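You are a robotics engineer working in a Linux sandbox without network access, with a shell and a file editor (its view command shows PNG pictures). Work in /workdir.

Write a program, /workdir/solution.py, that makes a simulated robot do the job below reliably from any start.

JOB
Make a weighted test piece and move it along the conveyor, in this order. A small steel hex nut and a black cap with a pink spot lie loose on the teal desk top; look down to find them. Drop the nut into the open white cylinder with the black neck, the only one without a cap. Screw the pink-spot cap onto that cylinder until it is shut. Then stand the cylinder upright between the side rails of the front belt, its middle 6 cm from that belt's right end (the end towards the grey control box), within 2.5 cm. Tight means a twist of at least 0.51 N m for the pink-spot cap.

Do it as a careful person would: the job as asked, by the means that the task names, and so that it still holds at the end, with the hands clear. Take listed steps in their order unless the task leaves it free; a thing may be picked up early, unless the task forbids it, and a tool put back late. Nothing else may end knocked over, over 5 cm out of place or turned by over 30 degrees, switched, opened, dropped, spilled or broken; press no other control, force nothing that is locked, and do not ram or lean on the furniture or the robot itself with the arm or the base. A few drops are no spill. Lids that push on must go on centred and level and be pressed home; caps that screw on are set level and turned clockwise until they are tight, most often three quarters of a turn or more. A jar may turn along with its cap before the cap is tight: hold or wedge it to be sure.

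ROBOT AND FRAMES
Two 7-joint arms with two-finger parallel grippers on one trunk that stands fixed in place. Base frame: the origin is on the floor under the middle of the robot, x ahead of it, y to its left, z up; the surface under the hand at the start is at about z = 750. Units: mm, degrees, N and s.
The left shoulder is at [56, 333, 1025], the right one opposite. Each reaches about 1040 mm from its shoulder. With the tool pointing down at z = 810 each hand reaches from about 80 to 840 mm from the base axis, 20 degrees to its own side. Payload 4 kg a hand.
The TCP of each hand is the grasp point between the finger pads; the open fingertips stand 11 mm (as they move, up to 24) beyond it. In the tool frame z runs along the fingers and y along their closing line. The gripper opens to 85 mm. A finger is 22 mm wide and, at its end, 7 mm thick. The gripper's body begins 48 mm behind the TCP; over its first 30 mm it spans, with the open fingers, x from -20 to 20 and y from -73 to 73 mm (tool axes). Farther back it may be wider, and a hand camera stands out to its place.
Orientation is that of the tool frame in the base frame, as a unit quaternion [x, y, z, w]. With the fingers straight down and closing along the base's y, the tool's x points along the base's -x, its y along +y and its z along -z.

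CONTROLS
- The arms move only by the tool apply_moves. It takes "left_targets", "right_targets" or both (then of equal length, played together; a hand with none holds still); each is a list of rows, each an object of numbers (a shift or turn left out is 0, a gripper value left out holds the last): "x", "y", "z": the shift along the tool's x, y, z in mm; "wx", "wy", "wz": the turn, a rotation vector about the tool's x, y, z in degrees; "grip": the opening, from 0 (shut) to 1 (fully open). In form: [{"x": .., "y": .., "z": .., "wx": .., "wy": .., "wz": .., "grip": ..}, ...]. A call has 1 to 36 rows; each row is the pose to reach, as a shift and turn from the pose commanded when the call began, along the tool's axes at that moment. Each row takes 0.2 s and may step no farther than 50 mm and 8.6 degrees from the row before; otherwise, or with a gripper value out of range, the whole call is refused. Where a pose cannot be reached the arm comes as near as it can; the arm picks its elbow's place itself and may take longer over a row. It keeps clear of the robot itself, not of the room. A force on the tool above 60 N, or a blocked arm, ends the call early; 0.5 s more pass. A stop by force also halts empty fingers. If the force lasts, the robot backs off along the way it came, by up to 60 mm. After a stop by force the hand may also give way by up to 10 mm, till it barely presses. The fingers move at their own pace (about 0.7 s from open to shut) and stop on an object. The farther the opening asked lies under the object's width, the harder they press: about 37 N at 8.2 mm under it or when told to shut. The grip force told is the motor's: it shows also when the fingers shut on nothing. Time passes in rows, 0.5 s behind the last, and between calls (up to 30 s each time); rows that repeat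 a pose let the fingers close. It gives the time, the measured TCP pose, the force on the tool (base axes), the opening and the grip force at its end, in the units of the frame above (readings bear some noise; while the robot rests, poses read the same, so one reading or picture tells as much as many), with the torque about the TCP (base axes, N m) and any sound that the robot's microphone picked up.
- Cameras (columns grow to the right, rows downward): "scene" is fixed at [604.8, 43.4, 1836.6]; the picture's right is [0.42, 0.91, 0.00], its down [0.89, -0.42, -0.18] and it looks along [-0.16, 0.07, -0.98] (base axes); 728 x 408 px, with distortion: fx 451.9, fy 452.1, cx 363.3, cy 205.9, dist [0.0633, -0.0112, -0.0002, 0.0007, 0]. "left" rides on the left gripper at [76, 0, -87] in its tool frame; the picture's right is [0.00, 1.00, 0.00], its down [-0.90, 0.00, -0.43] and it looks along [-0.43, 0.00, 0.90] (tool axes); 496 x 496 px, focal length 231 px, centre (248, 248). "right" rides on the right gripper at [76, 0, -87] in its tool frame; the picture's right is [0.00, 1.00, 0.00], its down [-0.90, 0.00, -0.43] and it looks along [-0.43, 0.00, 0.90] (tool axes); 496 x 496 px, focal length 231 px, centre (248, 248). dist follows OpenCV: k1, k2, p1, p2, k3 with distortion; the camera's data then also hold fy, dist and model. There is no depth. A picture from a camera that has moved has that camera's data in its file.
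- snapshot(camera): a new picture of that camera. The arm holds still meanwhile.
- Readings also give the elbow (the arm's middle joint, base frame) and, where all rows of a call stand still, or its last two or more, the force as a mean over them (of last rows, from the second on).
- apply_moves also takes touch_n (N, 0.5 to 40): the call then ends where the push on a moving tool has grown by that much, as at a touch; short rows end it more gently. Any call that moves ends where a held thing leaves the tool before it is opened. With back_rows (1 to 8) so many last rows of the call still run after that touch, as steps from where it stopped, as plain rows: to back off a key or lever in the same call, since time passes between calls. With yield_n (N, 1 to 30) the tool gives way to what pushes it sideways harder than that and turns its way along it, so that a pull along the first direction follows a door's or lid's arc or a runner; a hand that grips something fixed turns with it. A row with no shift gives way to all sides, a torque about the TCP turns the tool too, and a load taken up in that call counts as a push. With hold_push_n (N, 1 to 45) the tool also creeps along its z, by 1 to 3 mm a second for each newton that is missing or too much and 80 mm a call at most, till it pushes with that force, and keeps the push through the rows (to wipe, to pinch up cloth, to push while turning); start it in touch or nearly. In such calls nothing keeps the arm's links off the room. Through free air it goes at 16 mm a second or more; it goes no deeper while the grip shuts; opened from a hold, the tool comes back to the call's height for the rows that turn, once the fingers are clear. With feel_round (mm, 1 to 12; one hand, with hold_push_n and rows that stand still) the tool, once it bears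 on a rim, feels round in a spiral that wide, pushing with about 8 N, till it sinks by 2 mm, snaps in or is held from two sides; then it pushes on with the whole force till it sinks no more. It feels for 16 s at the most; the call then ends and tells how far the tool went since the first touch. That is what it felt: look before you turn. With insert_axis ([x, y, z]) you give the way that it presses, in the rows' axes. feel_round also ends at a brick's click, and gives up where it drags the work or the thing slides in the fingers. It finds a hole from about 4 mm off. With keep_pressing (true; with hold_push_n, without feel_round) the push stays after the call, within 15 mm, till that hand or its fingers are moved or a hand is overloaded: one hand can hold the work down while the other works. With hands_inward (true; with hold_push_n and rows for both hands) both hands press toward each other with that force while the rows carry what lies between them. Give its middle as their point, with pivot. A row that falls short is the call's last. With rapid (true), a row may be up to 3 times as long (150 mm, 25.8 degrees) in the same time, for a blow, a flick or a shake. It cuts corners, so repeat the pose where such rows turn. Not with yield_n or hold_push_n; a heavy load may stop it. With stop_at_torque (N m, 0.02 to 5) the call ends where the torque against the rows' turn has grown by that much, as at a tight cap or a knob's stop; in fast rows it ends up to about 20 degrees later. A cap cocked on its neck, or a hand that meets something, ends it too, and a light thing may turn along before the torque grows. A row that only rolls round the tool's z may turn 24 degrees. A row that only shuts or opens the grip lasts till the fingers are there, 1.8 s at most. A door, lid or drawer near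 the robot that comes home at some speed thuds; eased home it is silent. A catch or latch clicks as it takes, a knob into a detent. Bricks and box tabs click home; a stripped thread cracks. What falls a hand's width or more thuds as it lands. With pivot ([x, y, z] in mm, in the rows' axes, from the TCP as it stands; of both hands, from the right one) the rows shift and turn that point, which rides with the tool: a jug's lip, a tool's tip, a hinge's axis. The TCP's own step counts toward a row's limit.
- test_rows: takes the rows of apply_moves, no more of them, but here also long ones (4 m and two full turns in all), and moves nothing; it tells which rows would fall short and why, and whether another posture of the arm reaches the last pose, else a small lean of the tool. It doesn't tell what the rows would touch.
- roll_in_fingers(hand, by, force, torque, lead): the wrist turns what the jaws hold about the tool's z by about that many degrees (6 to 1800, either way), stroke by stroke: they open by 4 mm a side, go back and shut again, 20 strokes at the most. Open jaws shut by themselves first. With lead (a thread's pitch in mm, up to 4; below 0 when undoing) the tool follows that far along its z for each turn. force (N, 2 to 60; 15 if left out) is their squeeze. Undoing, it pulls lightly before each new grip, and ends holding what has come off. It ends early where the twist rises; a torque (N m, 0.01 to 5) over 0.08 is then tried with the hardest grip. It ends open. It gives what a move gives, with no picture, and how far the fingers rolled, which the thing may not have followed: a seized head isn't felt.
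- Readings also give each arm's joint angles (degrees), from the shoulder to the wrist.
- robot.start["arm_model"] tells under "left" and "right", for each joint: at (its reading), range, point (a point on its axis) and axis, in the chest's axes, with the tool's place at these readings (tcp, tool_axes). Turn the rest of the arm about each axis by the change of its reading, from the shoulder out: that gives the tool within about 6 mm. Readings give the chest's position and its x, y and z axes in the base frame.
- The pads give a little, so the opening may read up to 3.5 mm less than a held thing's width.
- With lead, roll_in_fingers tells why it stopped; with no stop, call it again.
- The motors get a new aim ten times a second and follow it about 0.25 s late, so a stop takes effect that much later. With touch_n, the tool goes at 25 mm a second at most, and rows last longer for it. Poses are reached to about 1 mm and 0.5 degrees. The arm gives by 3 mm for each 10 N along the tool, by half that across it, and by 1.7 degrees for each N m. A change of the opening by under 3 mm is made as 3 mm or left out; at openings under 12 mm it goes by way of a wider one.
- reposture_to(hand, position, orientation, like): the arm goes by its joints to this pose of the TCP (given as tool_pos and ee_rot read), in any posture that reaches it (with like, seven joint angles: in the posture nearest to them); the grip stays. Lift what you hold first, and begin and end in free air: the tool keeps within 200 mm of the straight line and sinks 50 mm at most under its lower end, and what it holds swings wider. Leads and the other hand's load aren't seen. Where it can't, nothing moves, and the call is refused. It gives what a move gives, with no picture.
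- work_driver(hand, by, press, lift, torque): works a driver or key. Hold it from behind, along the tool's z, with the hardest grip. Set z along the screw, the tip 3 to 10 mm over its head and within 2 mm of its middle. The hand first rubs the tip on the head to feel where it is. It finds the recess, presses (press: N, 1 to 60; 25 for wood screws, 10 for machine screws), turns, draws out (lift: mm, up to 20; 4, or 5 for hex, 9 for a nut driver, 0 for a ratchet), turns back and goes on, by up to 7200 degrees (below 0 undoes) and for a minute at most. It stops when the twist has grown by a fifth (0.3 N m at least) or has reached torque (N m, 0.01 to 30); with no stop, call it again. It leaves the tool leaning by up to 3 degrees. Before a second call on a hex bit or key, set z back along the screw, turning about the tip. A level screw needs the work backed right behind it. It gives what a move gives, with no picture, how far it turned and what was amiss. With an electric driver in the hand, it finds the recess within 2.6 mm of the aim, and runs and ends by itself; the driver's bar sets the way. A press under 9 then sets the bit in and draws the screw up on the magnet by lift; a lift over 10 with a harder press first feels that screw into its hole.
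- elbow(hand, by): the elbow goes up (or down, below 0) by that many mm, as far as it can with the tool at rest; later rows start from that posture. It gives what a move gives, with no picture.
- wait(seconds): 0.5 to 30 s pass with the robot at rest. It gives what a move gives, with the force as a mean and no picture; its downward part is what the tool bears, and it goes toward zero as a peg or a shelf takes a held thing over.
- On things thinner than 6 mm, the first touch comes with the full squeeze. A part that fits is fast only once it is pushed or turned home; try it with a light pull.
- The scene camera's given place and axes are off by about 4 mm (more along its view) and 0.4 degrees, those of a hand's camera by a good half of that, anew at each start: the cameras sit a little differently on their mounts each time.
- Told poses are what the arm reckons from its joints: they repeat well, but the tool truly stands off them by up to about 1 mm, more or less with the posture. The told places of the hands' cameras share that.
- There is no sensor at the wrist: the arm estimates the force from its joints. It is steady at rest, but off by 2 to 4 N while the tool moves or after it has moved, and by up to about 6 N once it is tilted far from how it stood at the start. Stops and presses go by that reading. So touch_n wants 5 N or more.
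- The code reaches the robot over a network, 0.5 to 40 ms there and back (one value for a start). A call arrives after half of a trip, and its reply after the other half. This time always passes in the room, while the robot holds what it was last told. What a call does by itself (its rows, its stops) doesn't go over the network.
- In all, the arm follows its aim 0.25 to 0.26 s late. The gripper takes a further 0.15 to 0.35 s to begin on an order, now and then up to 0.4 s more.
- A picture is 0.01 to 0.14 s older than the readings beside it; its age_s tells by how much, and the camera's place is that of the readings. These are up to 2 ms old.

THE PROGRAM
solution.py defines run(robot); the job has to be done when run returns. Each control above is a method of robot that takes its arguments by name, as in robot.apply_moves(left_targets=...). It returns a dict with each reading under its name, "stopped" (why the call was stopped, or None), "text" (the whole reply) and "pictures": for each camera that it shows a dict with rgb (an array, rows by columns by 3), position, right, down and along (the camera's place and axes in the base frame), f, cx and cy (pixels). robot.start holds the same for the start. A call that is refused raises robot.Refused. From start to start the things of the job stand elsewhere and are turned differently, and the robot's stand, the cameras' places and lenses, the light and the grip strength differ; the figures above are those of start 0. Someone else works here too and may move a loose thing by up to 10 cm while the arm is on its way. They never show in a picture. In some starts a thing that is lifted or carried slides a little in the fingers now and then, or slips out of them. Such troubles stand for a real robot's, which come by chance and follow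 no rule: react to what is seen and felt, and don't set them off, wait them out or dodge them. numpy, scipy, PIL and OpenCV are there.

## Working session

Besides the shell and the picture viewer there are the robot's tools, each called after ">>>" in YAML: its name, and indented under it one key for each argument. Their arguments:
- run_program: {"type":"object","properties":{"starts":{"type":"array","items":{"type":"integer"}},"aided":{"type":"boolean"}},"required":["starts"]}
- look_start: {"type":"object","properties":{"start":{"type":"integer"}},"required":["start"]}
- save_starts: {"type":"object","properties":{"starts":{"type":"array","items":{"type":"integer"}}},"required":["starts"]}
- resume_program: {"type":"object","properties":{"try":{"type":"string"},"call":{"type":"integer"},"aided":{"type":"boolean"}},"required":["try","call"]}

Start 0 reads:
clock: 0.0
left_tool_pos: [383.9, 253.2, 1167.4]
left_ee_rot: [0.0, 1.0, 0.0, 0.0]
left_force: [0.0, 0.0, 0.0]
left_wrist_torque: [0.0, 0.0, 0.0]
left_opening: 85.1
left_finger_force: 0.0
left_joint angles: [-50.0, 15.6, -83.4, 79.9, 15.7, 97.9, 149.0]
left_elbow: [119.9, 418.9, 1432.0]
right_tool_pos: [443.0, -122.9, 1088.9]
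right_ee_rot: [0.0, 1.0, 0.0, 0.0]
right_force: [0.0, 0.0, 0.0]
right_wrist_torque: [0.0, 0.0, 0.0]
right_opening: 85.1
right_finger_force: 0.2
right_joint angles: [8.2, 19.5, -29.4, 77.5, 9.5, 85.4, 143.0]
right_elbow: [197.1, -317.2, 1423.1]
chest position: [-0.1, -0.0, 1024.7]
chest axes: [[1.0, -0.0002, 0.0], [0.0002, 1.0, 0.0], [0.0, 0.0, 1.0]]
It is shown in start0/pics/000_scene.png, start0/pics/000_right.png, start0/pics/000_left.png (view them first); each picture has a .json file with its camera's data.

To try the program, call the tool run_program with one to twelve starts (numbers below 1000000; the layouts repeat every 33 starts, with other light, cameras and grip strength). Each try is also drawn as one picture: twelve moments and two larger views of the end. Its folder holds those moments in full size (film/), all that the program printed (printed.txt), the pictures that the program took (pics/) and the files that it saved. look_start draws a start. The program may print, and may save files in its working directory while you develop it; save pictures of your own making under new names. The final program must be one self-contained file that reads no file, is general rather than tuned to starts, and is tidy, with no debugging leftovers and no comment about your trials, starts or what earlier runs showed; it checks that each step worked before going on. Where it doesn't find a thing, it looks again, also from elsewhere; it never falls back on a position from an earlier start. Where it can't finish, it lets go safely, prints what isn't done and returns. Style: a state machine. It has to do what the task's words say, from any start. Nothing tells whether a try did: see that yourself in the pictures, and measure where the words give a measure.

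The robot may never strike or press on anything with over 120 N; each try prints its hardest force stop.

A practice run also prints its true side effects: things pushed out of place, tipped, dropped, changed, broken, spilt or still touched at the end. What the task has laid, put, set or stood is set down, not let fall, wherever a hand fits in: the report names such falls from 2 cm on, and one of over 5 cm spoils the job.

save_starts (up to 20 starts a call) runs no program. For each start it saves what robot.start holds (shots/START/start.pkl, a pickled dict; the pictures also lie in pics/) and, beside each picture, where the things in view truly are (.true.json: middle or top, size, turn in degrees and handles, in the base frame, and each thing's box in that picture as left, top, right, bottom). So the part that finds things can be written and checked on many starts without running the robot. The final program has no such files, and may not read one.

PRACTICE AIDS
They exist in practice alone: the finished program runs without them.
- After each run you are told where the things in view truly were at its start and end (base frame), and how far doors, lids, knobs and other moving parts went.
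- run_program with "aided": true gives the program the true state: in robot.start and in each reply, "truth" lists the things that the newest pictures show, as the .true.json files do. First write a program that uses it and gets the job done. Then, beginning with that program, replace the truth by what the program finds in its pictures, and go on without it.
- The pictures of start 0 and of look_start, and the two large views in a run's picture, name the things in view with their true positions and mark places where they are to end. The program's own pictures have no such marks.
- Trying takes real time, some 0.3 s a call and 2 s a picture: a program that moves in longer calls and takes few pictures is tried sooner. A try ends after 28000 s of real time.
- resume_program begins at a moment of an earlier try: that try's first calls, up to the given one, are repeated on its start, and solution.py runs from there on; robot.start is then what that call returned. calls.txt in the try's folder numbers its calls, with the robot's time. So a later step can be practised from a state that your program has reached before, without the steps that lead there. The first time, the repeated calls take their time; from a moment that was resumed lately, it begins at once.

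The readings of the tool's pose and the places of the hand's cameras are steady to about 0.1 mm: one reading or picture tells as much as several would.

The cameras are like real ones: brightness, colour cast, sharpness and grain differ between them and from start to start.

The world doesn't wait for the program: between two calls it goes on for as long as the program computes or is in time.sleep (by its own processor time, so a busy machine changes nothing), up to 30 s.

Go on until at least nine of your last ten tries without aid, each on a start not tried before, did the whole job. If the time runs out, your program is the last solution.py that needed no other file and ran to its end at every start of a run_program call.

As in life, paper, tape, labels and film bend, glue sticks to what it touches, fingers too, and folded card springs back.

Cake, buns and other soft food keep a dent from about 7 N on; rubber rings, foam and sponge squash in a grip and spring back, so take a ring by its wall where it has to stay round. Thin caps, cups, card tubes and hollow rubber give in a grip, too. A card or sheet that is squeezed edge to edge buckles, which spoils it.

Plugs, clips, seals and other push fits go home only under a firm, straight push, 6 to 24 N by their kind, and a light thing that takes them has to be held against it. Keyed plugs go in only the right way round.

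```bash
cd /workdir && ls -laR . | head -50 && cat start0/pics/*.json; nproc; free -g; python3 -V
```

```text
.:
total 16
drwxr-xr-x  4 agent agent 4096 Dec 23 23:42 .
drwxr-xr-x 22 root  root  4096 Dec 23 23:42 ..
drwxr-xr-x  2 agent agent 4096 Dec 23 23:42 pics
drwxr-xr-x  3 agent agent 4096 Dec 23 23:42 start0

./pics:
total 8
drwxr-xr-x 2 agent agent 4096 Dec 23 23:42 .
drwxr-xr-x 4 agent agent 4096 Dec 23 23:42 ..

./start0:
total 12
drwxr-xr-x 3 agent agent 4096 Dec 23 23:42 .
drwxr-xr-x 4 agent agent 4096 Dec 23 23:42 ..
drwxr-xr-x 2 agent agent 4096 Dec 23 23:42 pics

./start0/pics:
total 1144
drwxr-xr-x 2 agent agent   4096 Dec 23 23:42 .
drwxr-xr-x 3 agent agent   4096 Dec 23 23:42 ..
-rw-r--r-- 1 agent agent    195 Jan  1  1970 000_left.json
-rw-r--r-- 1 agent agent 349506 Jan  1  1970 000_left.png
-rw-r--r-- 1 agent agent    196 Jan  1  1970 000_right.json
-rw-r--r-- 1 agent agent 360675 Jan  1  1970 000_right.png
-rw-r--r-- 1 agent agent    273 Jan  1  1970 000_scene.json
-rw-r--r-- 1 agent agent 432253 Jan  1  1970 000_scene.png
{"position": [307.3, 253.0, 1253.7], "right": [0.0016, 1.0, -0.0004], "down": [0.9035, -0.0013, 0.4287], "along": [0.4287, -0.0011, -0.9035], "f": 230.8, "cx": 248.0, "cy": 248.0, "age_s": 0.022}{"position": [367.8, -123.2, 1175.3], "right": [0.0017, 1.0, -0.0016], "down": [0.9035, -0.0009, 0.4285], "along": [0.4286, -0.0021, -0.9035], "f": 230.8, "cx": 248.0, "cy": 248.0, "age_s": 0.049}{"position": [604.8, 43.4, 1836.6], "right": [0.4244, 0.9055, 0.0], "down": [0.8913, -0.4178, -0.1763], "along": [-0.1597, 0.0748, -0.9843], "f": 451.9, "cx": 363.3, "cy": 205.9, "fy": 452.1, "dist": [0.0633, -0.0112, -0.0002, 0.0007, 0], "model": "radial", "age_s": 0.048}2
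               total        used        free      shared  buff/cache   available
Mem:               3           0           3           0           0           3
Swap:              0           0           0
Python 3.13.15
```

View /workdir/start0/pics/000_scene.png

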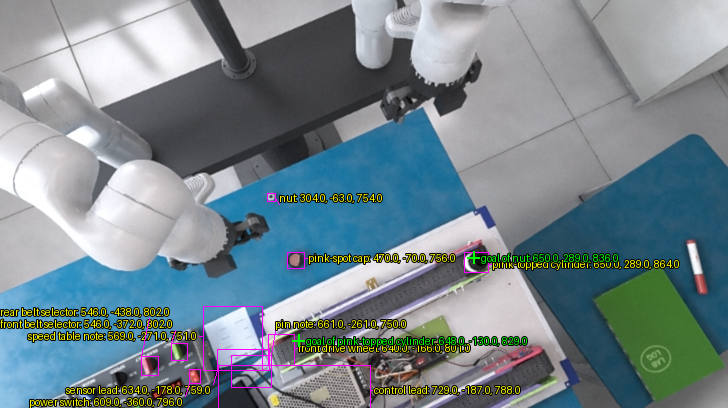

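View /workdir/start0/pics/000_right.png

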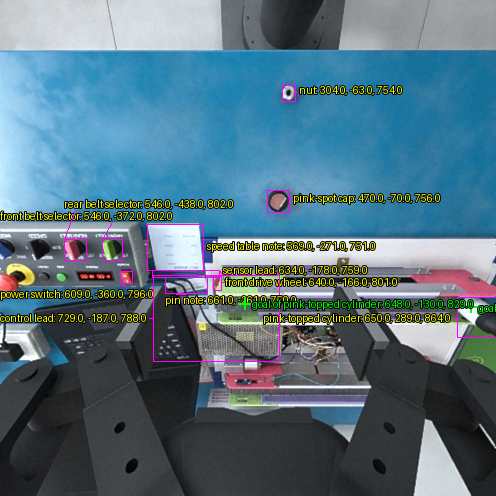

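View /workdir/start0/pics/000_left.png

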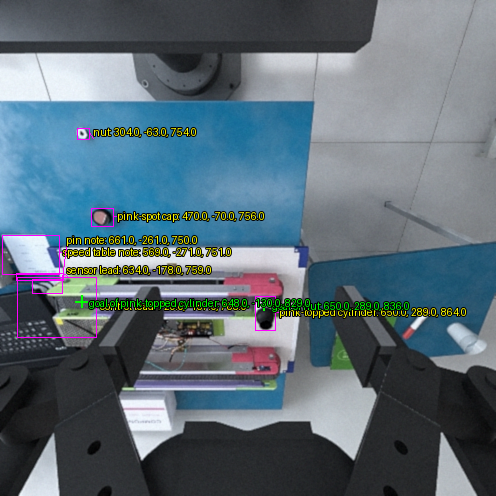

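>>> save_starts:
  starts: [0,1,2,3,4,5,6,7,8,9,10,11,12,13,14,15,16,17,18,19]

```text
shots/0: start.pkl, pics/000_scene.true.json, pics/000_right.true.json, pics/000_left.true.json
shots/1: start.pkl, pics/000_scene.true.json, pics/000_right.true.json, pics/000_left.true.json
shots/2: start.pkl, pics/000_scene.true.json, pics/000_right.true.json, pics/000_left.true.json
shots/3: start.pkl, pics/000_scene.true.json, pics/000_right.true.json, pics/000_left.true.json
shots/4: start.pkl, pics/000_scene.true.json, pics/000_right.true.json, pics/000_left.true.json
shots/5: start.pkl, pics/000_scene.true.json, pics/000_right.true.json, pics/000_left.true.json
shots/6: start.pkl, pics/000_scene.true.json, pics/000_right.true.json, pics/000_left.true.json
shots/7: start.pkl, pics/000_scene.true.json, pics/000_right.true.json, pics/000_left.true.json
shots/8: start.pkl, pics/000_scene.true.json, pics/000_right.true.json, pics/000_left.true.json
shots/9: start.pkl, pics/000_scene.true.json, pics/000_right.true.json, pics/000_left.true.json
shots/10: start.pkl, pics/000_scene.true.json, pics/000_right.true.json, pics/000_left.true.json
shots/11: start.pkl, pics/000_scene.true.json, pics/000_right.true.json, pics/000_left.true.json
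shots/12: start.pkl, pics/000_scene.true.json, pics/000_right.true.json, pics/000_left.true.json
shots/13: start.pkl, pics/000_scene.true.json, pics/000_right.true.json, pics/000_left.true.json
shots/14: start.pkl, pics/000_scene.true.json, pics/000_right.true.json, pics/000_left.true.json
shots/15: start.pkl, pics/000_scene.true.json, pics/000_right.true.json, pics/000_left.true.json
shots/16: start.pkl, pics/000_scene.true.json, pics/000_right.true.json, pics/000_left.true.json
shots/17: start.pkl, pics/000_scene.true.json, pics/000_right.true.json, pics/000_left.true.json
shots/18: start.pkl, pics/000_scene.true.json, pics/000_right.true.json, pics/000_left.true.json
shots/19: start.pkl, pics/000_scene.true.json, pics/000_right.true.json, pics/000_left.true.json
```

```bash
cd /workdir && ls shots/0 shots/0/pics; for c in scene right left; do echo $c; cat shots/0/pics/000_$c.true.json; echo; done; python3 -c "
import pickle
d=pickle.load(open('shots/0/start.pkl','rb'))
for k,v in d.items():
    if k=='pictures':
        for c,p in v.items(): print(c,{a:(b if a!='rgb' else b.shape) for a,b in p.items()})
    else: print(k,repr(v))
"; pip list 2>/dev/null
```

```text
shots/0:
pics
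start.pkl

shots/0/pics:
000_left.json
000_left.png
000_left.true.json
000_right.json
000_right.png
000_right.true.json
000_scene.json
000_scene.png
000_scene.true.json
scene
{"time_s": 0.0, "things": [{"name": "nut", "centre": [304.0, -63.0, 754.0], "size": [19.0, 16.0, 8.0], "yaw": 73.0, "tilt": 0, "foot_top_z": [750.0, 758.0], "box": [267, 193, 275, 201]}, {"name": "pink-topped cylinder", "centre": [650.0, 289.0, 864.0], "size": [40.0, 40.0, 70.0], "yaw": -90.0, "tilt": 0, "foot_top_z": [829.0, 899.0], "box": [464, 252, 488, 272]}, {"name": "front belt right end", "top": [648.0, -130.0, 829.0], "size": [72.0, 46.0], "yaw": -90.0}, {"name": "pink-spot cap", "centre": [470.0, -70.0, 756.0], "size": [37.0, 37.0, 12.0], "yaw": -90.0, "tilt": 0, "foot_top_z": [750.0, 762.0], "box": [287, 252, 304, 268]}, {"name": "front drive wheel", "centre": [640.0, -166.0, 801.0], "moves": "turns", "axis": [1.0, 0.0, 0.0], "pivot": [646.0, -166.0, 801.0], "now": 0.0, "shut_open": [0.0, 360.0], "box": [268, 334, 294, 365]}, {"name": "sensor lead", "centre": [634.0, -178.0, 759.0], "corners": [[673.0, -40.0, 765.0], [662.0, -43.0, 764.0], [619.0, -328.0, 755.0], [619.0, -328.0, 755.0]], "top_z": 765.0, "box": [217, 349, 269, 370]}, {"name": "speed table note", "centre": [569.0, -271.0, 751.0], "corners": [[621.0, -321.0, 750.0], [621.0, -221.0, 750.0], [516.0, -221.0, 750.0], [516.0, -321.0, 750.0]], "top_z": 751.0, "own_corners": [[516.0, -221.0, 750.0], [516.0, -321.0, 750.0], [621.0, -321.0, 750.0], [621.0, -221.0, 750.0]], "lies_open": 1.0, "box": [203, 306, 262, 370]}, {"name": "front belt selector", "centre": [546.0, -372.0, 802.0], "handles": [[546.0, -372.0, 807.0]], "moves": "turns", "axis": [0.0, 0.0, -1.0], "pivot": [546.0, -372.0, 792.0], "now": 0.0, "shut_open": [-45.0, 45.0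], "box": [171, 343, 187, 360]}, {"name": "power switch", "centre": [609.0, -360.0, 796.0], "handles": [[610.0, -360.0, 800.0]], "moves": "turns", "axis": [0.0, 1.0, 0.0], "pivot": [609.0, -360.0, 795.0], "now": 11.0, "shut_open": [-11.0, 11.0], "box": [189, 369, 200, 383]}, {"name": "control lead", "centre": [729.0, -187.0, 788.0], "corners": [[831.0, -58.0, 794.0], [830.0, -48.0, 785.0], [631.0, -326.0, 759.0], [631.0, -326.0, 759.0]], "top_z": 808.0, "box": [218, 365, 370, 414]}, {"name": "pin note", "centre": [661.0, -261.0, 750.0], "corners": [[686.0, -301.0, 750.0], [667.0, -213.0, 750.0], [637.0, -220.0, 750.0], [656.0, -308.0, 750.0]], "top_z": 751.0, "own_corners": [[637.0, -220.0, 750.0], [656.0, -308.0, 750.0], [686.0, -301.0, 750.0], [667.0, -213.0, 750.0]], "lies_open": 1.0, "box": [231, 355, 271, 387]}, {"name": "rear belt selector", "centre": [546.0, -438.0, 802.0], "handles": [[546.0, -438.0, 807.0]], "moves": "turns", "axis": [0.0, 0.0, -1.0], "pivot": [546.0, -438.0, 792.0], "now": 0.0, "shut_open": [-45.0, 45.0], "box": [141, 356, 158, 375]}]}
right
{"time_s": 0.0, "things": [{"name": "nut", "centre": [304.0, -63.0, 754.0], "size": [19.0, 16.0, 8.0], "yaw": 73.0, "tilt": 0, "foot_top_z": [750.0, 758.0], "box": [282, 85, 295, 101]}, {"name": "pink-topped cylinder", "centre": [650.0, 289.0, 864.0], "size": [40.0, 40.0, 70.0], "yaw": -90.0, "tilt": 0, "foot_top_z": [829.0, 899.0], "box": [457, 297, 496, 337]}, {"name": "front belt right end", "top": [648.0, -130.0, 829.0], "size": [72.0, 46.0], "yaw": -90.0}, {"name": "pink-spot cap", "centre": [470.0, -70.0, 756.0], "size": [37.0, 37.0, 12.0], "yaw": -90.0, "tilt": 0, "foot_top_z": [750.0, 762.0], "box": [267, 190, 289, 212]}, {"name": "front drive wheel", "centre": [640.0, -166.0, 801.0], "moves": "turns",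 "axis": [1.0, 0.0, 0.0], "pivot": [646.0, -166.0, 801.0], "now": 0.0, "shut_open": [0.0, 360.0], "box": [213, 276, 221, 290]}, {"name": "sensor lead", "centre": [634.0, -178.0, 759.0], "corners": [[673.0, -40.0, 765.0], [662.0, -43.0, 764.0], [619.0, -328.0, 755.0], [619.0, -328.0, 755.0]], "top_z": 765.0, "box": [152, 270, 219, 277]}, {"name": "speed table note", "centre": [569.0, -271.0, 751.0], "corners": [[621.0, -321.0, 750.0], [621.0, -221.0, 750.0], [516.0, -221.0, 750.0], [516.0, -321.0, 750.0]], "top_z": 751.0, "own_corners": [[516.0, -221.0, 750.0], [516.0, -321.0, 750.0], [621.0, -321.0, 750.0], [621.0, -221.0, 750.0]], "lies_open": 1.0, "box": [147, 224, 203, 270]}, {"name": "front belt selector", "centre": [546.0, -372.0, 802.0], "handles": [[546.0, -372.0, 807.0]], "moves": "turns", "axis": [0.0, 0.0, -1.0], "pivot": [546.0, -372.0, 792.0], "now": 0.0, "shut_open": [-45.0, 45.0], "box": [102, 239, 122, 260]}, {"name": "power switch", "centre": [609.0, -360.0, 796.0], "handles": [[610.0, -360.0, 800.0]], "moves": "turns", "axis": [0.0, 1.0, 0.0], "pivot": [609.0, -360.0, 795.0], "now": 11.0, "shut_open": [-11.0, 11.0], "box": [120, 271, 132, 283]}, {"name": "control lead", "centre": [729.0, -187.0, 788.0], "corners": [[831.0, -58.0, 794.0], [830.0, -48.0, 785.0], [631.0, -326.0, 759.0], [631.0, -326.0, 759.0]], "top_z": 808.0, "box": [153, 275, 279, 361]}, {"name": "pin note", "centre": [661.0, -261.0, 750.0], "corners": [[686.0, -301.0, 750.0], [667.0, -213.0, 750.0], [637.0, -220.0, 750.0], [656.0, -308.0, 750.0]], "top_z": 751.0, "own_corners": [[637.0, -220.0, 750.0], [656.0, -308.0, 750.0], [686.0, -301.0, 750.0], [667.0, -213.0, 750.0]], "lies_open": 1.0, "box": [165, 277, 207, 293]}, {"name": "rear belt selector", "centre": [546.0, -438.0, 802.0], "handles":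 [[546.0, -438.0, 807.0]], "moves": "turns", "axis": [0.0, 0.0, -1.0], "pivot": [546.0, -438.0, 792.0], "now": 0.0, "shut_open": [-45.0, 45.0], "box": [64, 239, 86, 260]}]}
left
{"time_s": 0.0, "things": [{"name": "nut", "centre": [304.0, -63.0, 754.0], "size": [19.0, 16.0, 8.0], "yaw": 73.0, "tilt": 0, "foot_top_z": [750.0, 758.0], "box": [77, 128, 89, 139]}, {"name": "pink-topped cylinder", "centre": [650.0, 289.0, 864.0], "size": [40.0, 40.0, 70.0], "yaw": -90.0, "tilt": 0, "foot_top_z": [829.0, 899.0], "box": [255, 296, 275, 330]}, {"name": "front belt right end", "top": [648.0, -130.0, 829.0], "size": [72.0, 46.0], "yaw": -90.0}, {"name": "pink-spot cap", "centre": [470.0, -70.0, 756.0], "size": [37.0, 37.0, 12.0], "yaw": -90.0, "tilt": 0, "foot_top_z": [750.0, 762.0], "box": [91, 208, 113, 226]}, {"name": "front drive wheel", "centre": [640.0, -166.0, 801.0], "moves": "turns", "axis": [1.0, 0.0, 0.0], "pivot": [646.0, -166.0, 801.0], "now": 0.0, "shut_open": [0.0, 360.0]}, {"name": "sensor lead", "centre": [634.0, -178.0, 759.0], "corners": [[673.0, -40.0, 765.0], [662.0, -43.0, 764.0], [619.0, -328.0, 755.0], [619.0, -328.0, 755.0]], "top_z": 765.0, "box": [16, 273, 63, 280]}, {"name": "speed table note", "centre": [569.0, -271.0, 751.0], "corners": [[621.0, -321.0, 750.0], [621.0, -221.0, 750.0], [516.0, -221.0, 750.0], [516.0, -321.0, 750.0]], "top_z": 751.0, "own_corners": [[516.0, -221.0, 750.0], [516.0, -321.0, 750.0], [621.0, -321.0, 750.0], [621.0, -221.0, 750.0]], "lies_open": 1.0, "box": [2, 235, 59, 274]}, {"name": "front belt selector", "centre": [546.0, -372.0, 802.0], "handles": [[546.0, -372.0, 807.0]], "moves": "turns", "axis": [0.0, 0.0, -1.0], "pivot": [546.0, -372.0, 792.0], "now": 0.0, "shut_open": [-45.0, 45.0]}, {"name": "power switch", "centre":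 [609.0, -360.0, 796.0], "handles": [[610.0, -360.0, 800.0]], "moves": "turns", "axis": [0.0, 1.0, 0.0], "pivot": [609.0, -360.0, 795.0], "now": 11.0, "shut_open": [-11.0, 11.0]}, {"name": "control lead", "centre": [729.0, -187.0, 788.0], "corners": [[831.0, -58.0, 794.0], [830.0, -48.0, 785.0], [631.0, -326.0, 759.0], [631.0, -326.0, 759.0]], "top_z": 808.0, "box": [17, 277, 96, 337]}, {"name": "pin note", "centre": [661.0, -261.0, 750.0], "corners": [[686.0, -301.0, 750.0], [667.0, -213.0, 750.0], [637.0, -220.0, 750.0], [656.0, -308.0, 750.0]], "top_z": 751.0, "own_corners": [[637.0, -220.0, 750.0], [656.0, -308.0, 750.0], [686.0, -301.0, 750.0], [667.0, -213.0, 750.0]], "lies_open": 1.0, "box": [32, 279, 62, 293]}, {"name": "rear belt selector", "centre": [546.0, -438.0, 802.0], "handles": [[546.0, -438.0, 807.0]], "moves": "turns", "axis": [0.0, 0.0, -1.0], "pivot": [546.0, -438.0, 792.0], "now": 0.0, "shut_open": [-45.0, 45.0]}]}
stopped None
text 'clock: 0.0\nleft_tool_pos: [383.9, 253.2, 1167.4]\nleft_ee_rot: [0.0, 1.0, 0.0, 0.0]\nleft_force: [0.0, 0.0, 0.0]\nleft_wrist_torque: [0.0, 0.0, 0.0]\nleft_opening: 85.1\nleft_finger_force: 0.0\nleft_joint angles: [-50.0, 15.6, -83.4, 79.9, 15.7, 97.9, 149.0]\nleft_elbow: [119.9, 418.9, 1432.0]\nright_tool_pos: [443.0, -122.9, 1088.9]\nright_ee_rot: [0.0, 1.0, 0.0, 0.0]\nright_force: [0.0, 0.0, 0.0]\nright_wrist_torque: [0.0, 0.0, 0.0]\nright_opening: 85.1\nright_finger_force: 0.2\nright_joint angles: [8.2, 19.5, -29.4, 77.5, 9.5, 85.4, 143.0]\nright_elbow: [197.1, -317.2, 1423.1]\nchest position: [-0.1, -0.0, 1024.7]\nchest axes: [[1.0, -0.0002, 0.0], [0.0002, 1.0, 0.0], [0.0, 0.0, 1.0]]'
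clock 0.0
left_tool_pos [383.9, 253.2, 1167.4]
left_ee_rot [0.0, 1.0, 0.0, 0.0]
left_force [0.0, 0.0, 0.0]
left_wrist_torque [0.0, 0.0, 0.0]
left_opening 85.1
left_finger_force 0.0
left_joint angles [-50.0, 15.6, -83.4, 79.9, 15.7, 97.9, 149.0]
left_elbow [119.9, 418.9, 1432.0]
right_tool_pos [443.0, -122.9, 1088.9]
right_ee_rot [0.0, 1.0, 0.0, 0.0]
right_force [0.0, 0.0, 0.0]
right_wrist_torque [0.0, 0.0, 0.0]
right_opening 85.1
right_finger_force 0.2
right_joint angles [8.2, 19.5, -29.4, 77.5, 9.5, 85.4, 143.0]
right_elbow [197.1, -317.2, 1423.1]
chest position [-0.1, -0.0, 1024.7]
chest axes [[1.0, -0.0002, 0.0], [0.0002, 1.0, 0.0], [0.0, 0.0, 1.0]]
scene {'position': array([ 604.8,   43.4, 1836.6]), 'right': array([0.4244, 0.9055, 0.    ]), 'down': array([ 0.8913, -0.4178, -0.1763]), 'along': array([-0.1597,  0.0748, -0.9843]), 'f': 451.9, 'cx': 363.3, 'cy': 205.9, 'fy': 452.1, 'dist': array([ 0.0633, -0.0112, -0.0002,  0.0007,  0.    ]), 'model': 'radial', 'age_s': 0.048, 'rgb': (408, 728, 3)}
right {'position': array([ 367.8, -123.2, 1175.3]), 'right': array([ 0.0017,  1.    , -0.0016]), 'down': array([ 9.035e-01, -9.000e-04,  4.285e-01]), 'along': array([ 0.4286, -0.0021, -0.9035]), 'f': 230.8, 'cx': 248.0, 'cy': 248.0, 'age_s': 0.049, 'rgb': (496, 496, 3)}
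left {'position': array([ 307.3,  253. , 1253.7]), 'right': array([ 1.6e-03,  1.0e+00, -4.0e-04]), 'down': array([ 0.9035, -0.0013,  0.4287]), 'along': array([ 0.4287, -0.0011, -0.9035]), 'f': 230.8, 'cx': 248.0, 'cy': 248.0, 'age_s': 0.022, 'rgb': (496, 496, 3)}
arm_model {'left': {'at': [-50.0, 15.59, -83.43, 79.93, 15.66, 97.94, 149.03], 'range': [[-175.0, 175.0], [-126.0, 126.0], [-175.0, 175.0], [2.0, 145.0], [-175.0, 175.0], [-117.0, 117.0], [-175.0, 175.0]], 'point': [[60.0, 330.0, -128.4], [55.9, 333.5, 0.0], [87.4, 380.9, 202.6], [120.3, 419.0, 407.0], [294.0, 307.7, 437.5], [383.9, 253.5, 452.1], [383.8, 253.4, 284.6]], 'axis': [[0.0, 0.0, -1.0], [-0.766, 0.6428, 0.0], [0.1728, 0.2059, 0.9632], [0.5275, 0.8065, -0.267], [0.8492, -0.5097, 0.1381], [0.5146, 0.8575, 0.0002], [0.0001, 0.0002, -1.0]], 'slides': [False, False, False, False, False, False, False], 'tcp': [383.8, 253.5, 142.6], 'tool_axes': [[-1.0, 0.0, -0.0001], [0.0, 1.0, 0.0002], [0.0001, 0.0002, -1.0]]}, 'right': {'at': [8.21, 19.46, -29.41, 77.54, 9.46, 85.43, 143.03], 'range': [[-175.0, 175.0], [-126.0, 126.0], [-175.0, 175.0], [2.0, 145.0], [-175.0, 175.0], [-117.0, 117.0], [-175.0, 175.0]], 'point': [[60.0, -330.0, -128.4], [60.8, -335.3, 0.0], [131.0, -331.6, 198.4], [196.7, -316.5, 397.8], [359.0, -186.5, 382.1], [443.3, -122.9, 373.7], [443.1, -122.8, 206.2]], 'axis': [[0.0, 0.0, 1.0], [-0.1428, 0.9898, 0.0], [-0.3297, -0.0476, -0.9429], [-0.5827, 0.7961, 0.1636], [-0.7965, -0.5994, 0.08], [-0.6013, 0.799, -0.0002], [0.0001, 0.0004, 1.0]], 'slides': [False, False, False, False, False, False, False], 'tcp': [443.1, -122.9, 64.2], 'tool_axes': [[-1.0, 0.0001, 0.0001], [0.0001, 1.0, -0.0003], [-0.0001, -0.0004, -1.0]]}}
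```

```bash
cd /workdir && cat > summ.py <<'E'
import json,pickle,sys,glob,os
for s in sorted(int(x) for x in os.listdir('shots')):
    T={}
    for c in ['scene','right','left']:
        for t in json.load(open(f'shots/{s}/pics/000_{c}.true.json'))['things']:
            T.setdefault(t['name'],t)
    d=pickle.load(open(f'shots/{s}/start.pkl','rb'))
    g=lambda n:(T[n].get('centre') or T[n].get('top'),T[n].get('size'),T[n].get('yaw')) if n in T else None
    print(s,'nut',g('nut'),'cap',g('pink-spot cap'),'cyl',g('pink-topped cylinder'),'goal',g('front belt right end'))
    print('    L',d['left_tool_pos'],d['left_ee_rot'],'R',d['right_tool_pos'],d['right_ee_rot'],'chest',d['chest position'],'cam',d['pictures']['scene']['position'],d['pictures']['scene']['along'],d['pictures']['scene']['f'], [n for n in T if n not in ('nut','pink-spot cap','pink-topped cylinder','front belt right end','front drive wheel','sensor lead','speed table note','front belt selector','power switch','control lead','pin note','rear belt selector')])
E
python3 summ.py
python3 -c "
from PIL import Image
for k in range(0,20,6):
    W=Image.new('RGB',(728*2,408*3))
    for i in range(6):
        if k+i<20: W.paste(Image.open(f'shots/{k+i}/pics/000_scene.png'),((i%2)*728,(i//2)*408))
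    W.save(f'pics/m{k}.png')
"; python3 -c "import cv2,scipy,numpy;print(cv2.__version__,scipy.__version__,numpy.__version__)"
```

```text
0 nut ([304.0, -63.0, 754.0], [19.0, 16.0, 8.0], 73.0) cap ([470.0, -70.0, 756.0], [37.0, 37.0, 12.0], -90.0) cyl ([650.0, 289.0, 864.0], [40.0, 40.0, 70.0], -90.0) goal ([648.0, -130.0, 829.0], [72.0, 46.0], -90.0)
    L [383.9, 253.2, 1167.4] [0.0, 1.0, 0.0, 0.0] R [443.0, -122.9, 1088.9] [0.0, 1.0, 0.0, 0.0] chest [-0.1, -0.0, 1024.7] cam [ 604.8   43.4 1836.6] [-0.1597  0.0748 -0.9843] 451.9 []
1 nut ([282.0, -227.0, 754.0], [19.0, 16.0, 8.0], 32.0) cap ([470.0, -70.0, 756.0], [37.0, 37.0, 12.0], -90.0) cyl ([650.0, 289.0, 864.0], [40.0, 40.0, 70.0], -90.0) goal ([648.0, -130.0, 829.0], [72.0, 46.0], -90.0)
    L [416.9, 194.4, 1128.8] [0.0, 1.0, 0.0, 0.0] R [369.0, -73.1, 1195.7] [-0.001, 1.0, 0.0, 0.001] chest [-0.1, -0.0, 1024.8] cam [ 452.7 -229.5 1855.6] [-0.0906  0.2778 -0.9564] 497.8 []
2 nut ([358.0, -343.0, 754.0], [19.0, 16.0, 8.0], 16.0) cap ([420.0, -70.0, 756.0], [37.0, 37.0, 12.0], -90.0) cyl ([600.0, 289.0, 864.0], [40.0, 40.0, 70.0], -90.0) goal ([598.0, -130.0, 829.0], [72.0, 46.0], -90.0)
    L [333.5, 175.0, 1216.9] [0.0, 1.0, 0.001, -0.001] R [444.2, -117.3, 1118.6] [0.0, 1.0, 0.0, 0.0] chest [0.2, -0.1, 1024.8] cam [ 625.8  -96.6 1855.1] [-0.2219  0.124  -0.9671] 501.3 []
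3 nut ([436.0, -128.0, 754.0], [19.0, 16.0, 8.0], -87.0) cap ([420.0, -70.0, 756.0], [37.0, 37.0, 12.0], -90.0) cyl ([600.0, 289.0, 864.0], [40.0, 40.0, 70.0], -90.0) goal ([598.0, -130.0, 829.0], [72.0, 46.0], -90.0)
    L [399.6, 227.7, 1158.9] [0.001, 1.0, -0.001, 0.001] R [368.4, -77.1, 1157.0] [0.0, 1.0, 0.0, 0.0] chest [0.1, -0.2, 1024.8] cam [ 8.9470e+02 -1.2000e+00  1.6514e+03] [-0.5192  0.1327 -0.8443] 510.3 ['front idler wheel']
4 nut ([382.0, -247.0, 754.0], [19.0, 16.0, 8.0], 92.0) cap ([420.0, -70.0, 756.0], [37.0, 37.0, 12.0], -90.0) cyl ([600.0, 289.0, 864.0], [40.0, 40.0, 70.0], -90.0) goal ([598.0, -130.0, 829.0], [72.0, 46.0], -90.0)
    L [409.4, 207.8, 1145.5] [0.0, 1.0, 0.0, -0.001] R [441.1, -129.4, 1116.8] [0.0, 1.0, 0.0, 0.0] chest [0.2, 0.0, 1024.7] cam [ 361.1  254.7 1829.2] [ 0.0828 -0.2668 -0.9602] 540.7 ['front idler wheel']
5 nut ([361.0, -228.0, 754.0], [19.0, 16.0, 8.0], -61.0) cap ([520.0, -70.0, 756.0], [37.0, 37.0, 12.0], -90.0) cyl ([700.0, 289.0, 864.0], [40.0, 40.0, 70.0], -90.0) goal ([698.0, -130.0, 829.0], [72.0, 46.0], -90.0)
    L [385.0, 252.0, 1169.4] [0.0, 1.0, 0.0, 0.0] R [364.6, -93.5, 1148.1] [0.001, 1.0, 0.0, 0.001] chest [-0.0, -0.0, 1024.7] cam [ 739.9  -34.2 1827.5] [-0.2514  0.115  -0.961 ] 478.5 []
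6 nut ([446.0, -112.0, 754.0], [19.0, 16.0, 8.0], 92.0) cap ([420.0, -70.0, 756.0], [37.0, 37.0, 12.0], -90.0) cyl ([600.0, 289.0, 864.0], [40.0, 40.0, 70.0], -90.0) goal ([598.0, -130.0, 829.0], [72.0, 46.0], -90.0)
    L [404.0, 220.2, 1133.2] [0.001, 1.0, 0.0, 0.001] R [366.7, -85.0, 1154.9] [0.0, 1.0, 0.0, 0.0] chest [0.0, 0.0, 1024.9] cam [ 590.2   60.4 1794. ] [-0.1564  0.0564 -0.9861] 540.7 ['front idler wheel']
7 nut ([277.0, -257.0, 754.0], [19.0, 16.0, 8.0], 54.0) cap ([470.0, -120.0, 756.0], [37.0, 37.0, 12.0], -90.0) cyl ([650.0, 239.0, 864.0], [40.0, 40.0, 70.0], -90.0) goal ([648.0, -180.0, 829.0], [72.0, 46.0], -90.0)
    L [346.6, 145.6, 1184.3] [0.0, 1.0, 0.0, 0.0] R [415.9, -196.6, 1115.5] [-0.001, 1.0, 0.0, 0.001] chest [-0.2, 0.1, 1024.8] cam [ 939.6 -218.2 1640.6] [-0.5276  0.2809 -0.8017] 420.0 []
8 nut ([397.0, -319.0, 754.0], [19.0, 16.0, 8.0], 42.0) cap ([420.0, -70.0, 756.0], [37.0, 37.0, 12.0], -90.0) cyl ([600.0, 289.0, 864.0], [40.0, 40.0, 70.0], -90.0) goal ([598.0, -130.0, 829.0], [72.0, 46.0], -90.0)
    L [397.5, 233.0, 1155.2] [-0.001, 1.0, -0.001, 0.0] R [441.2, -129.8, 1088.9] [0.0, 1.0, 0.0, 0.0] chest [0.1, -0.1, 1024.8] cam [ 317.4  113.7 1868. ] [ 0.1904 -0.1768 -0.9656] 540.7 []
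9 nut ([212.0, -159.0, 754.0], [19.0, 16.0, 8.0], 76.0) cap ([420.0, -70.0, 756.0], [37.0, 37.0, 12.0], -90.0) cyl ([600.0, 289.0, 864.0], [40.0, 40.0, 70.0], -90.0) goal ([598.0, -130.0, 829.0], [72.0, 46.0], -90.0)
    L [317.6, 202.8, 1199.6] [-0.001, 1.0, 0.0, 0.001] R [365.1, -90.5, 1195.5] [0.001, 1.0, 0.0, 0.0] chest [-0.1, 0.1, 1024.7] cam [ 361.6  273.2 1862.3] [-0.0107 -0.2267 -0.9739] 540.7 []
10 nut ([329.0, -294.0, 754.0], [19.0, 16.0, 8.0], -30.0) cap None cyl ([650.0, 339.0, 864.0], [40.0, 40.0, 70.0], -90.0) goal ([648.0, -80.0, 829.0], [72.0, 46.0], -90.0)
    L [397.0, 231.5, 1177.7] [0.0, 1.0, 0.0, 0.0] R [363.1, -97.4, 1188.7] [0.0, 1.0, 0.0, 0.0] chest [0.0, -0.1, 1024.8] cam [ 633.7  101.  1884.1] [-0.1598 -0.0357 -0.9865] 540.7 []
11 nut ([376.0, -161.0, 754.0], [19.0, 16.0, 8.0], 32.0) cap ([420.0, -70.0, 756.0], [37.0, 37.0, 12.0], -90.0) cyl ([600.0, 289.0, 864.0], [40.0, 40.0, 70.0], -90.0) goal ([598.0, -130.0, 829.0], [72.0, 46.0], -90.0)
    L [305.3, 219.7, 1216.0] [0.001, 1.0, 0.0, 0.001] R [444.3, -119.9, 1132.5] [0.001, 1.0, 0.0, 0.0] chest [0.1, 0.0, 1024.8] cam [ 578.6  284.9 1783.1] [-0.1598 -0.2816 -0.9461] 421.7 []
12 nut ([428.0, -327.0, 754.0], [19.0, 16.0, 8.0], 95.0) cap ([420.0, -70.0, 756.0], [37.0, 37.0, 12.0], -90.0) cyl ([600.0, 289.0, 864.0], [40.0, 40.0, 70.0], -90.0) goal ([598.0, -130.0, 829.0], [72.0, 46.0], -90.0)
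    L [381.5, 256.8, 1135.3] [-0.001, 1.0, 0.0, 0.0] R [359.3, -112.8, 1182.3] [0.0, 1.0, 0.001, 0.001] chest [-0.1, -0.1, 1024.8] cam [ 736.4  -17.  1807.4] [-0.3097  0.0565 -0.9492] 540.7 ['front idler wheel']
13 nut ([280.0, -255.0, 754.0], [19.0, 16.0, 8.0], 51.0) cap ([470.0, -120.0, 756.0], [37.0, 37.0, 12.0], -90.0) cyl ([650.0, 239.0, 864.0], [40.0, 40.0, 70.0], -90.0) goal ([648.0, -180.0, 829.0], [72.0, 46.0], -90.0)
    L [397.8, 230.6, 1169.1] [-0.001, 1.0, 0.0, 0.001] R [357.7, -115.6, 1186.3] [0.0, 1.0, 0.0, 0.0] chest [-0.1, -0.0, 1024.8] cam [ 360.4  171.3 1875.5] [ 0.0679 -0.233  -0.9701] 540.7 ['front idler wheel']
14 nut ([410.0, -247.0, 754.0], [19.0, 16.0, 8.0], -91.0) cap ([470.0, -70.0, 756.0], [37.0, 37.0, 12.0], -90.0) cyl ([650.0, 289.0, 864.0], [40.0, 40.0, 70.0], -90.0) goal ([648.0, -130.0, 829.0], [72.0, 46.0], -90.0)
    L [405.9, 216.7, 1148.0] [0.0, 1.0, 0.0, 0.001] R [361.1, -105.7, 1150.0] [0.0, 1.0, 0.0, 0.0] chest [-0.1, 0.1, 1024.9] cam [ 738.9   39.7 1804.7] [-0.3084  0.0379 -0.9505] 540.7 ['front idler wheel']
15 nut ([436.0, 49.0, 754.0], [19.0, 16.0, 8.0], -167.0) cap ([470.0, -20.0, 756.0], [37.0, 37.0, 12.0], -90.0) cyl ([649.0, 339.0, 864.0], [40.0, 40.0, 70.0], -90.0) goal ([648.0, -80.0, 829.0], [72.0, 46.0], -90.0)
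    L [419.9, 345.1, 1150.5] [0.0, 1.0, 0.0, 0.0] R [456.7, -52.2, 1149.1] [0.0, 1.0, 0.0, 0.0] chest [0.1, -0.1, 1024.9] cam [ 387.6  151.4 1833.2] [ 0.1251 -0.0847 -0.9885] 501.1 ['front idler wheel']
16 nut ([295.0, -31.0, 754.0], [19.0, 16.0, 8.0], -141.0) cap ([420.0, -70.0, 756.0], [37.0, 37.0, 12.0], -90.0) cyl ([600.0, 289.0, 864.0], [40.0, 40.0, 70.0], -90.0) goal ([598.0, -130.0, 829.0], [72.0, 46.0], -90.0)
    L [367.0, 277.2, 1198.6] [0.0, 1.0, -0.001, 0.001] R [370.8, -63.5, 1139.9] [0.0, 1.0, 0.0, 0.0] chest [0.0, 0.1, 1024.8] cam [ 656.8   66.7 2165.1] [-0.2398  0.0199 -0.9706] 540.7 []
17 nut ([344.0, -181.0, 754.0], [19.0, 16.0, 8.0], -86.0) cap ([420.0, -20.0, 756.0], [37.0, 37.0, 12.0], -90.0) cyl ([600.0, 339.0, 864.0], [40.0, 40.0, 70.0], -90.0) goal ([598.0, -80.0, 829.0], [72.0, 46.0], -90.0)
    L [375.2, 265.9, 1156.3] [0.0, 1.0, 0.0, 0.0] R [450.7, -88.1, 1089.4] [0.0, 1.0, 0.0, 0.001] chest [-0.0, -0.0, 1024.9] cam [ 309.5  225.3 1857.8] [ 0.1591 -0.2275 -0.9607] 540.7 []
18 nut ([461.0, 10.0, 754.0], [19.0, 16.0, 8.0], 175.0) cap ([420.0, -20.0, 756.0], [37.0, 37.0, 12.0], -90.0) cyl ([600.0, 339.0, 864.0], [40.0, 40.0, 70.0], -90.0) goal ([598.0, -80.0, 829.0], [72.0, 46.0], -90.0)
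    L [389.0, 380.9, 1169.3] [-0.001, 1.0, 0.002, 0.002] R [375.5, -14.3, 1089.2] [-0.002, 1.0, 0.0, 0.0] chest [0.3, -0.1, 1024.6] cam [ 719.3  -15.5 1740.5] [-0.309   0.1884 -0.9322] 450.3 ['front idler wheel']
19 nut ([341.0, 11.0, 754.0], [19.0, 16.0, 8.0], 87.0) cap ([420.0, -20.0, 756.0], [37.0, 37.0, 12.0], -90.0) cyl ([600.0, 339.0, 864.0], [40.0, 40.0, 70.0], -90.0) goal ([598.0, -80.0, 829.0], [72.0, 46.0], -90.0)
    L [367.1, 277.1, 1151.7] [-0.002, 1.0, 0.001, 0.0] R [371.3, -59.7, 1137.9] [0.0, 1.0, 0.0, 0.0] chest [0.0, 0.0, 1024.9] cam [ 967.3  216.5 1587. ] [-0.6491 -0.1127 -0.7523] 540.7 ['front idler wheel']
4.12.0 1.16.1 2.3.5
```

View /workdir/pics/m0.png

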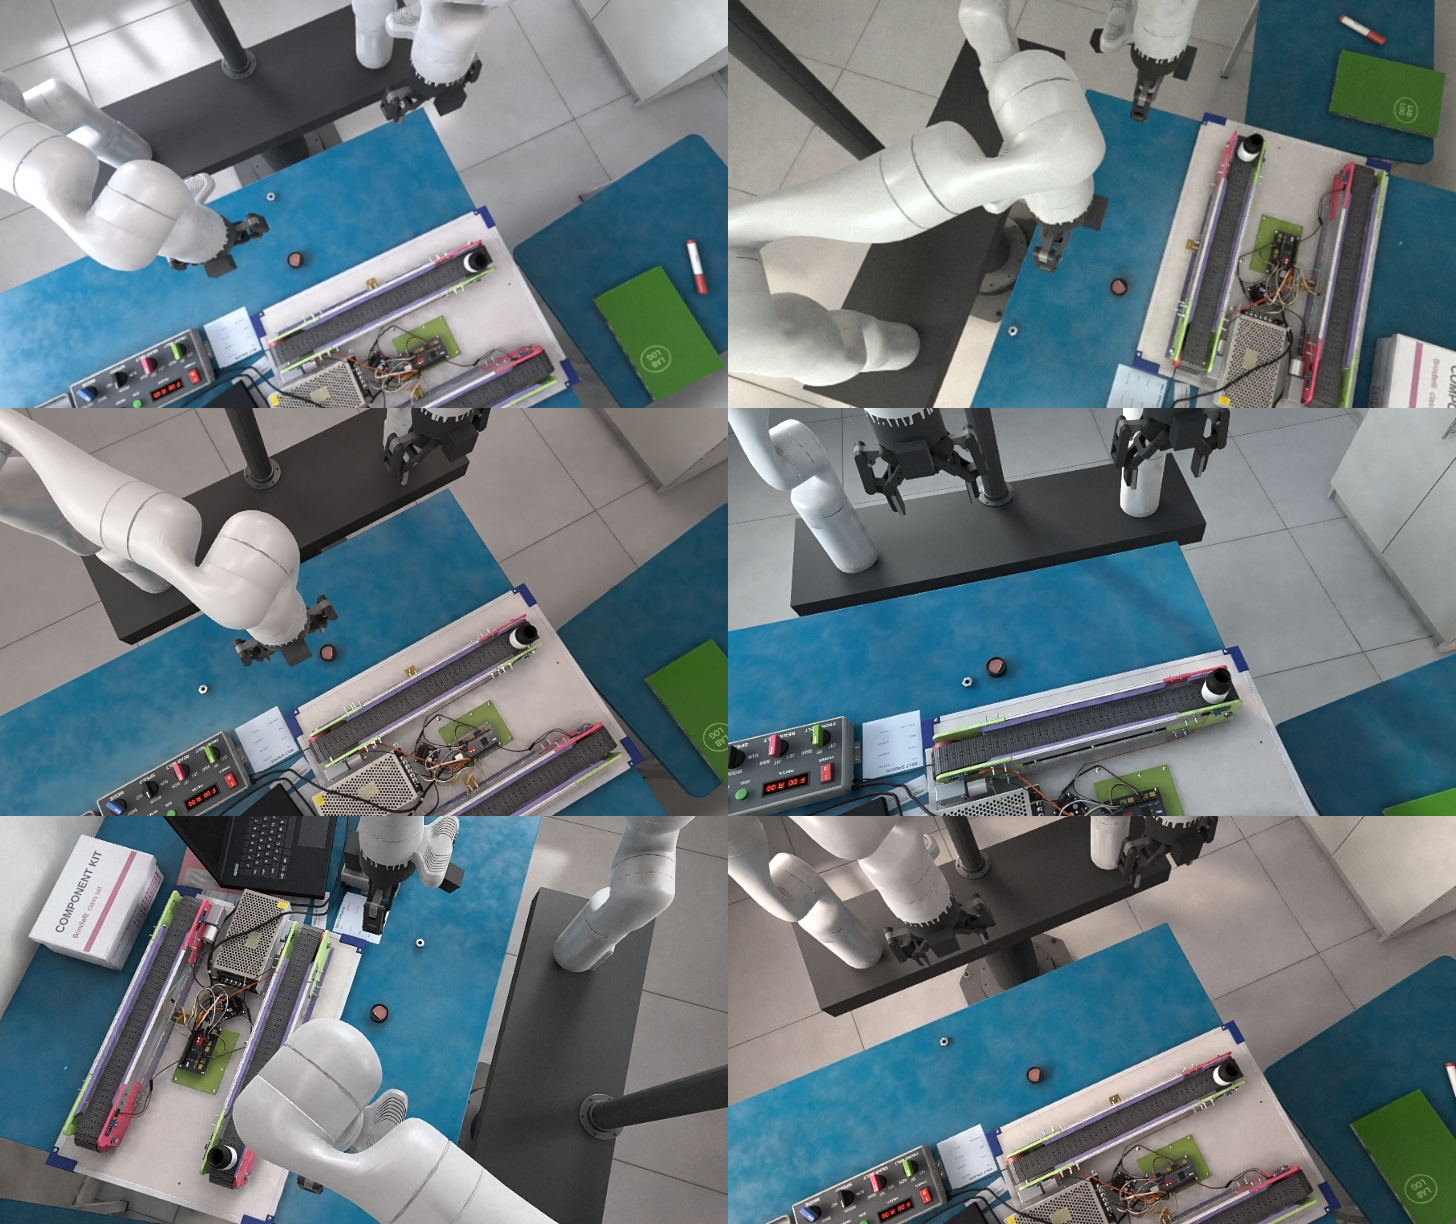

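View /workdir/pics/m6.png

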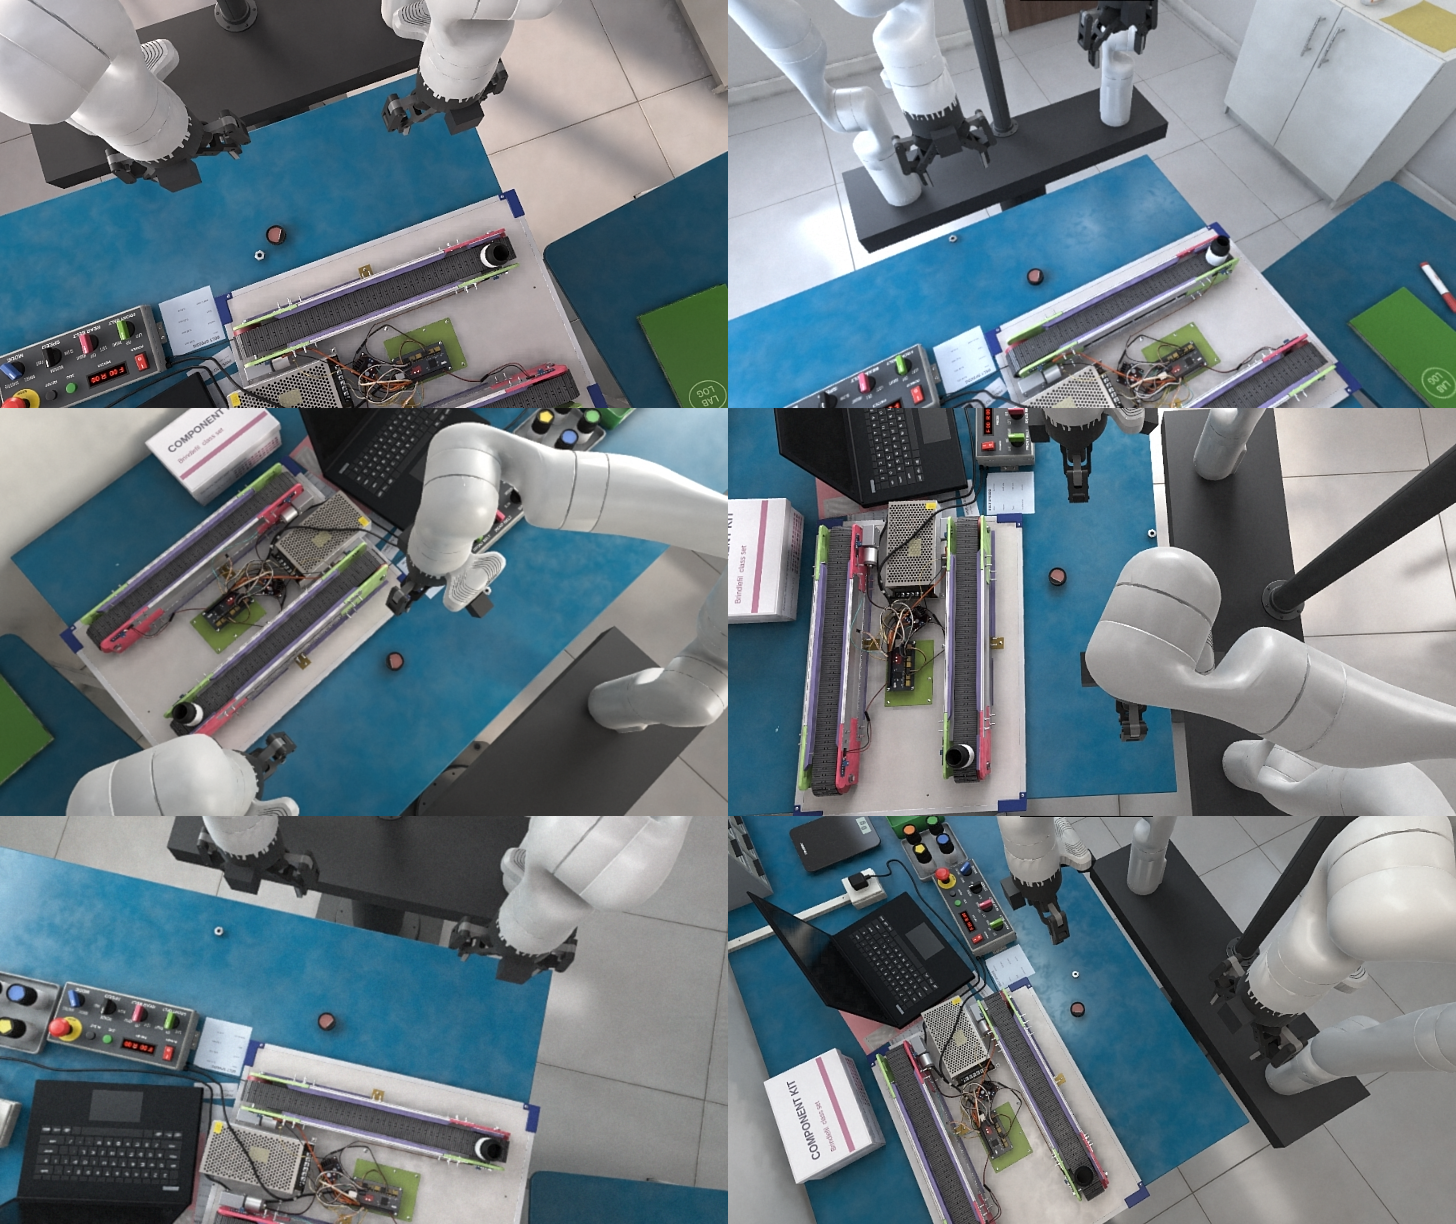

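```bash
cd /workdir && python3 -c "
from PIL import Image
a=Image.open('shots/3/pics/000_scene.png').crop((180,220,560,408)).resize((1520,752),Image.LANCZOS)
a.save('pics/z.png')
"
```

```text
(no output)
```

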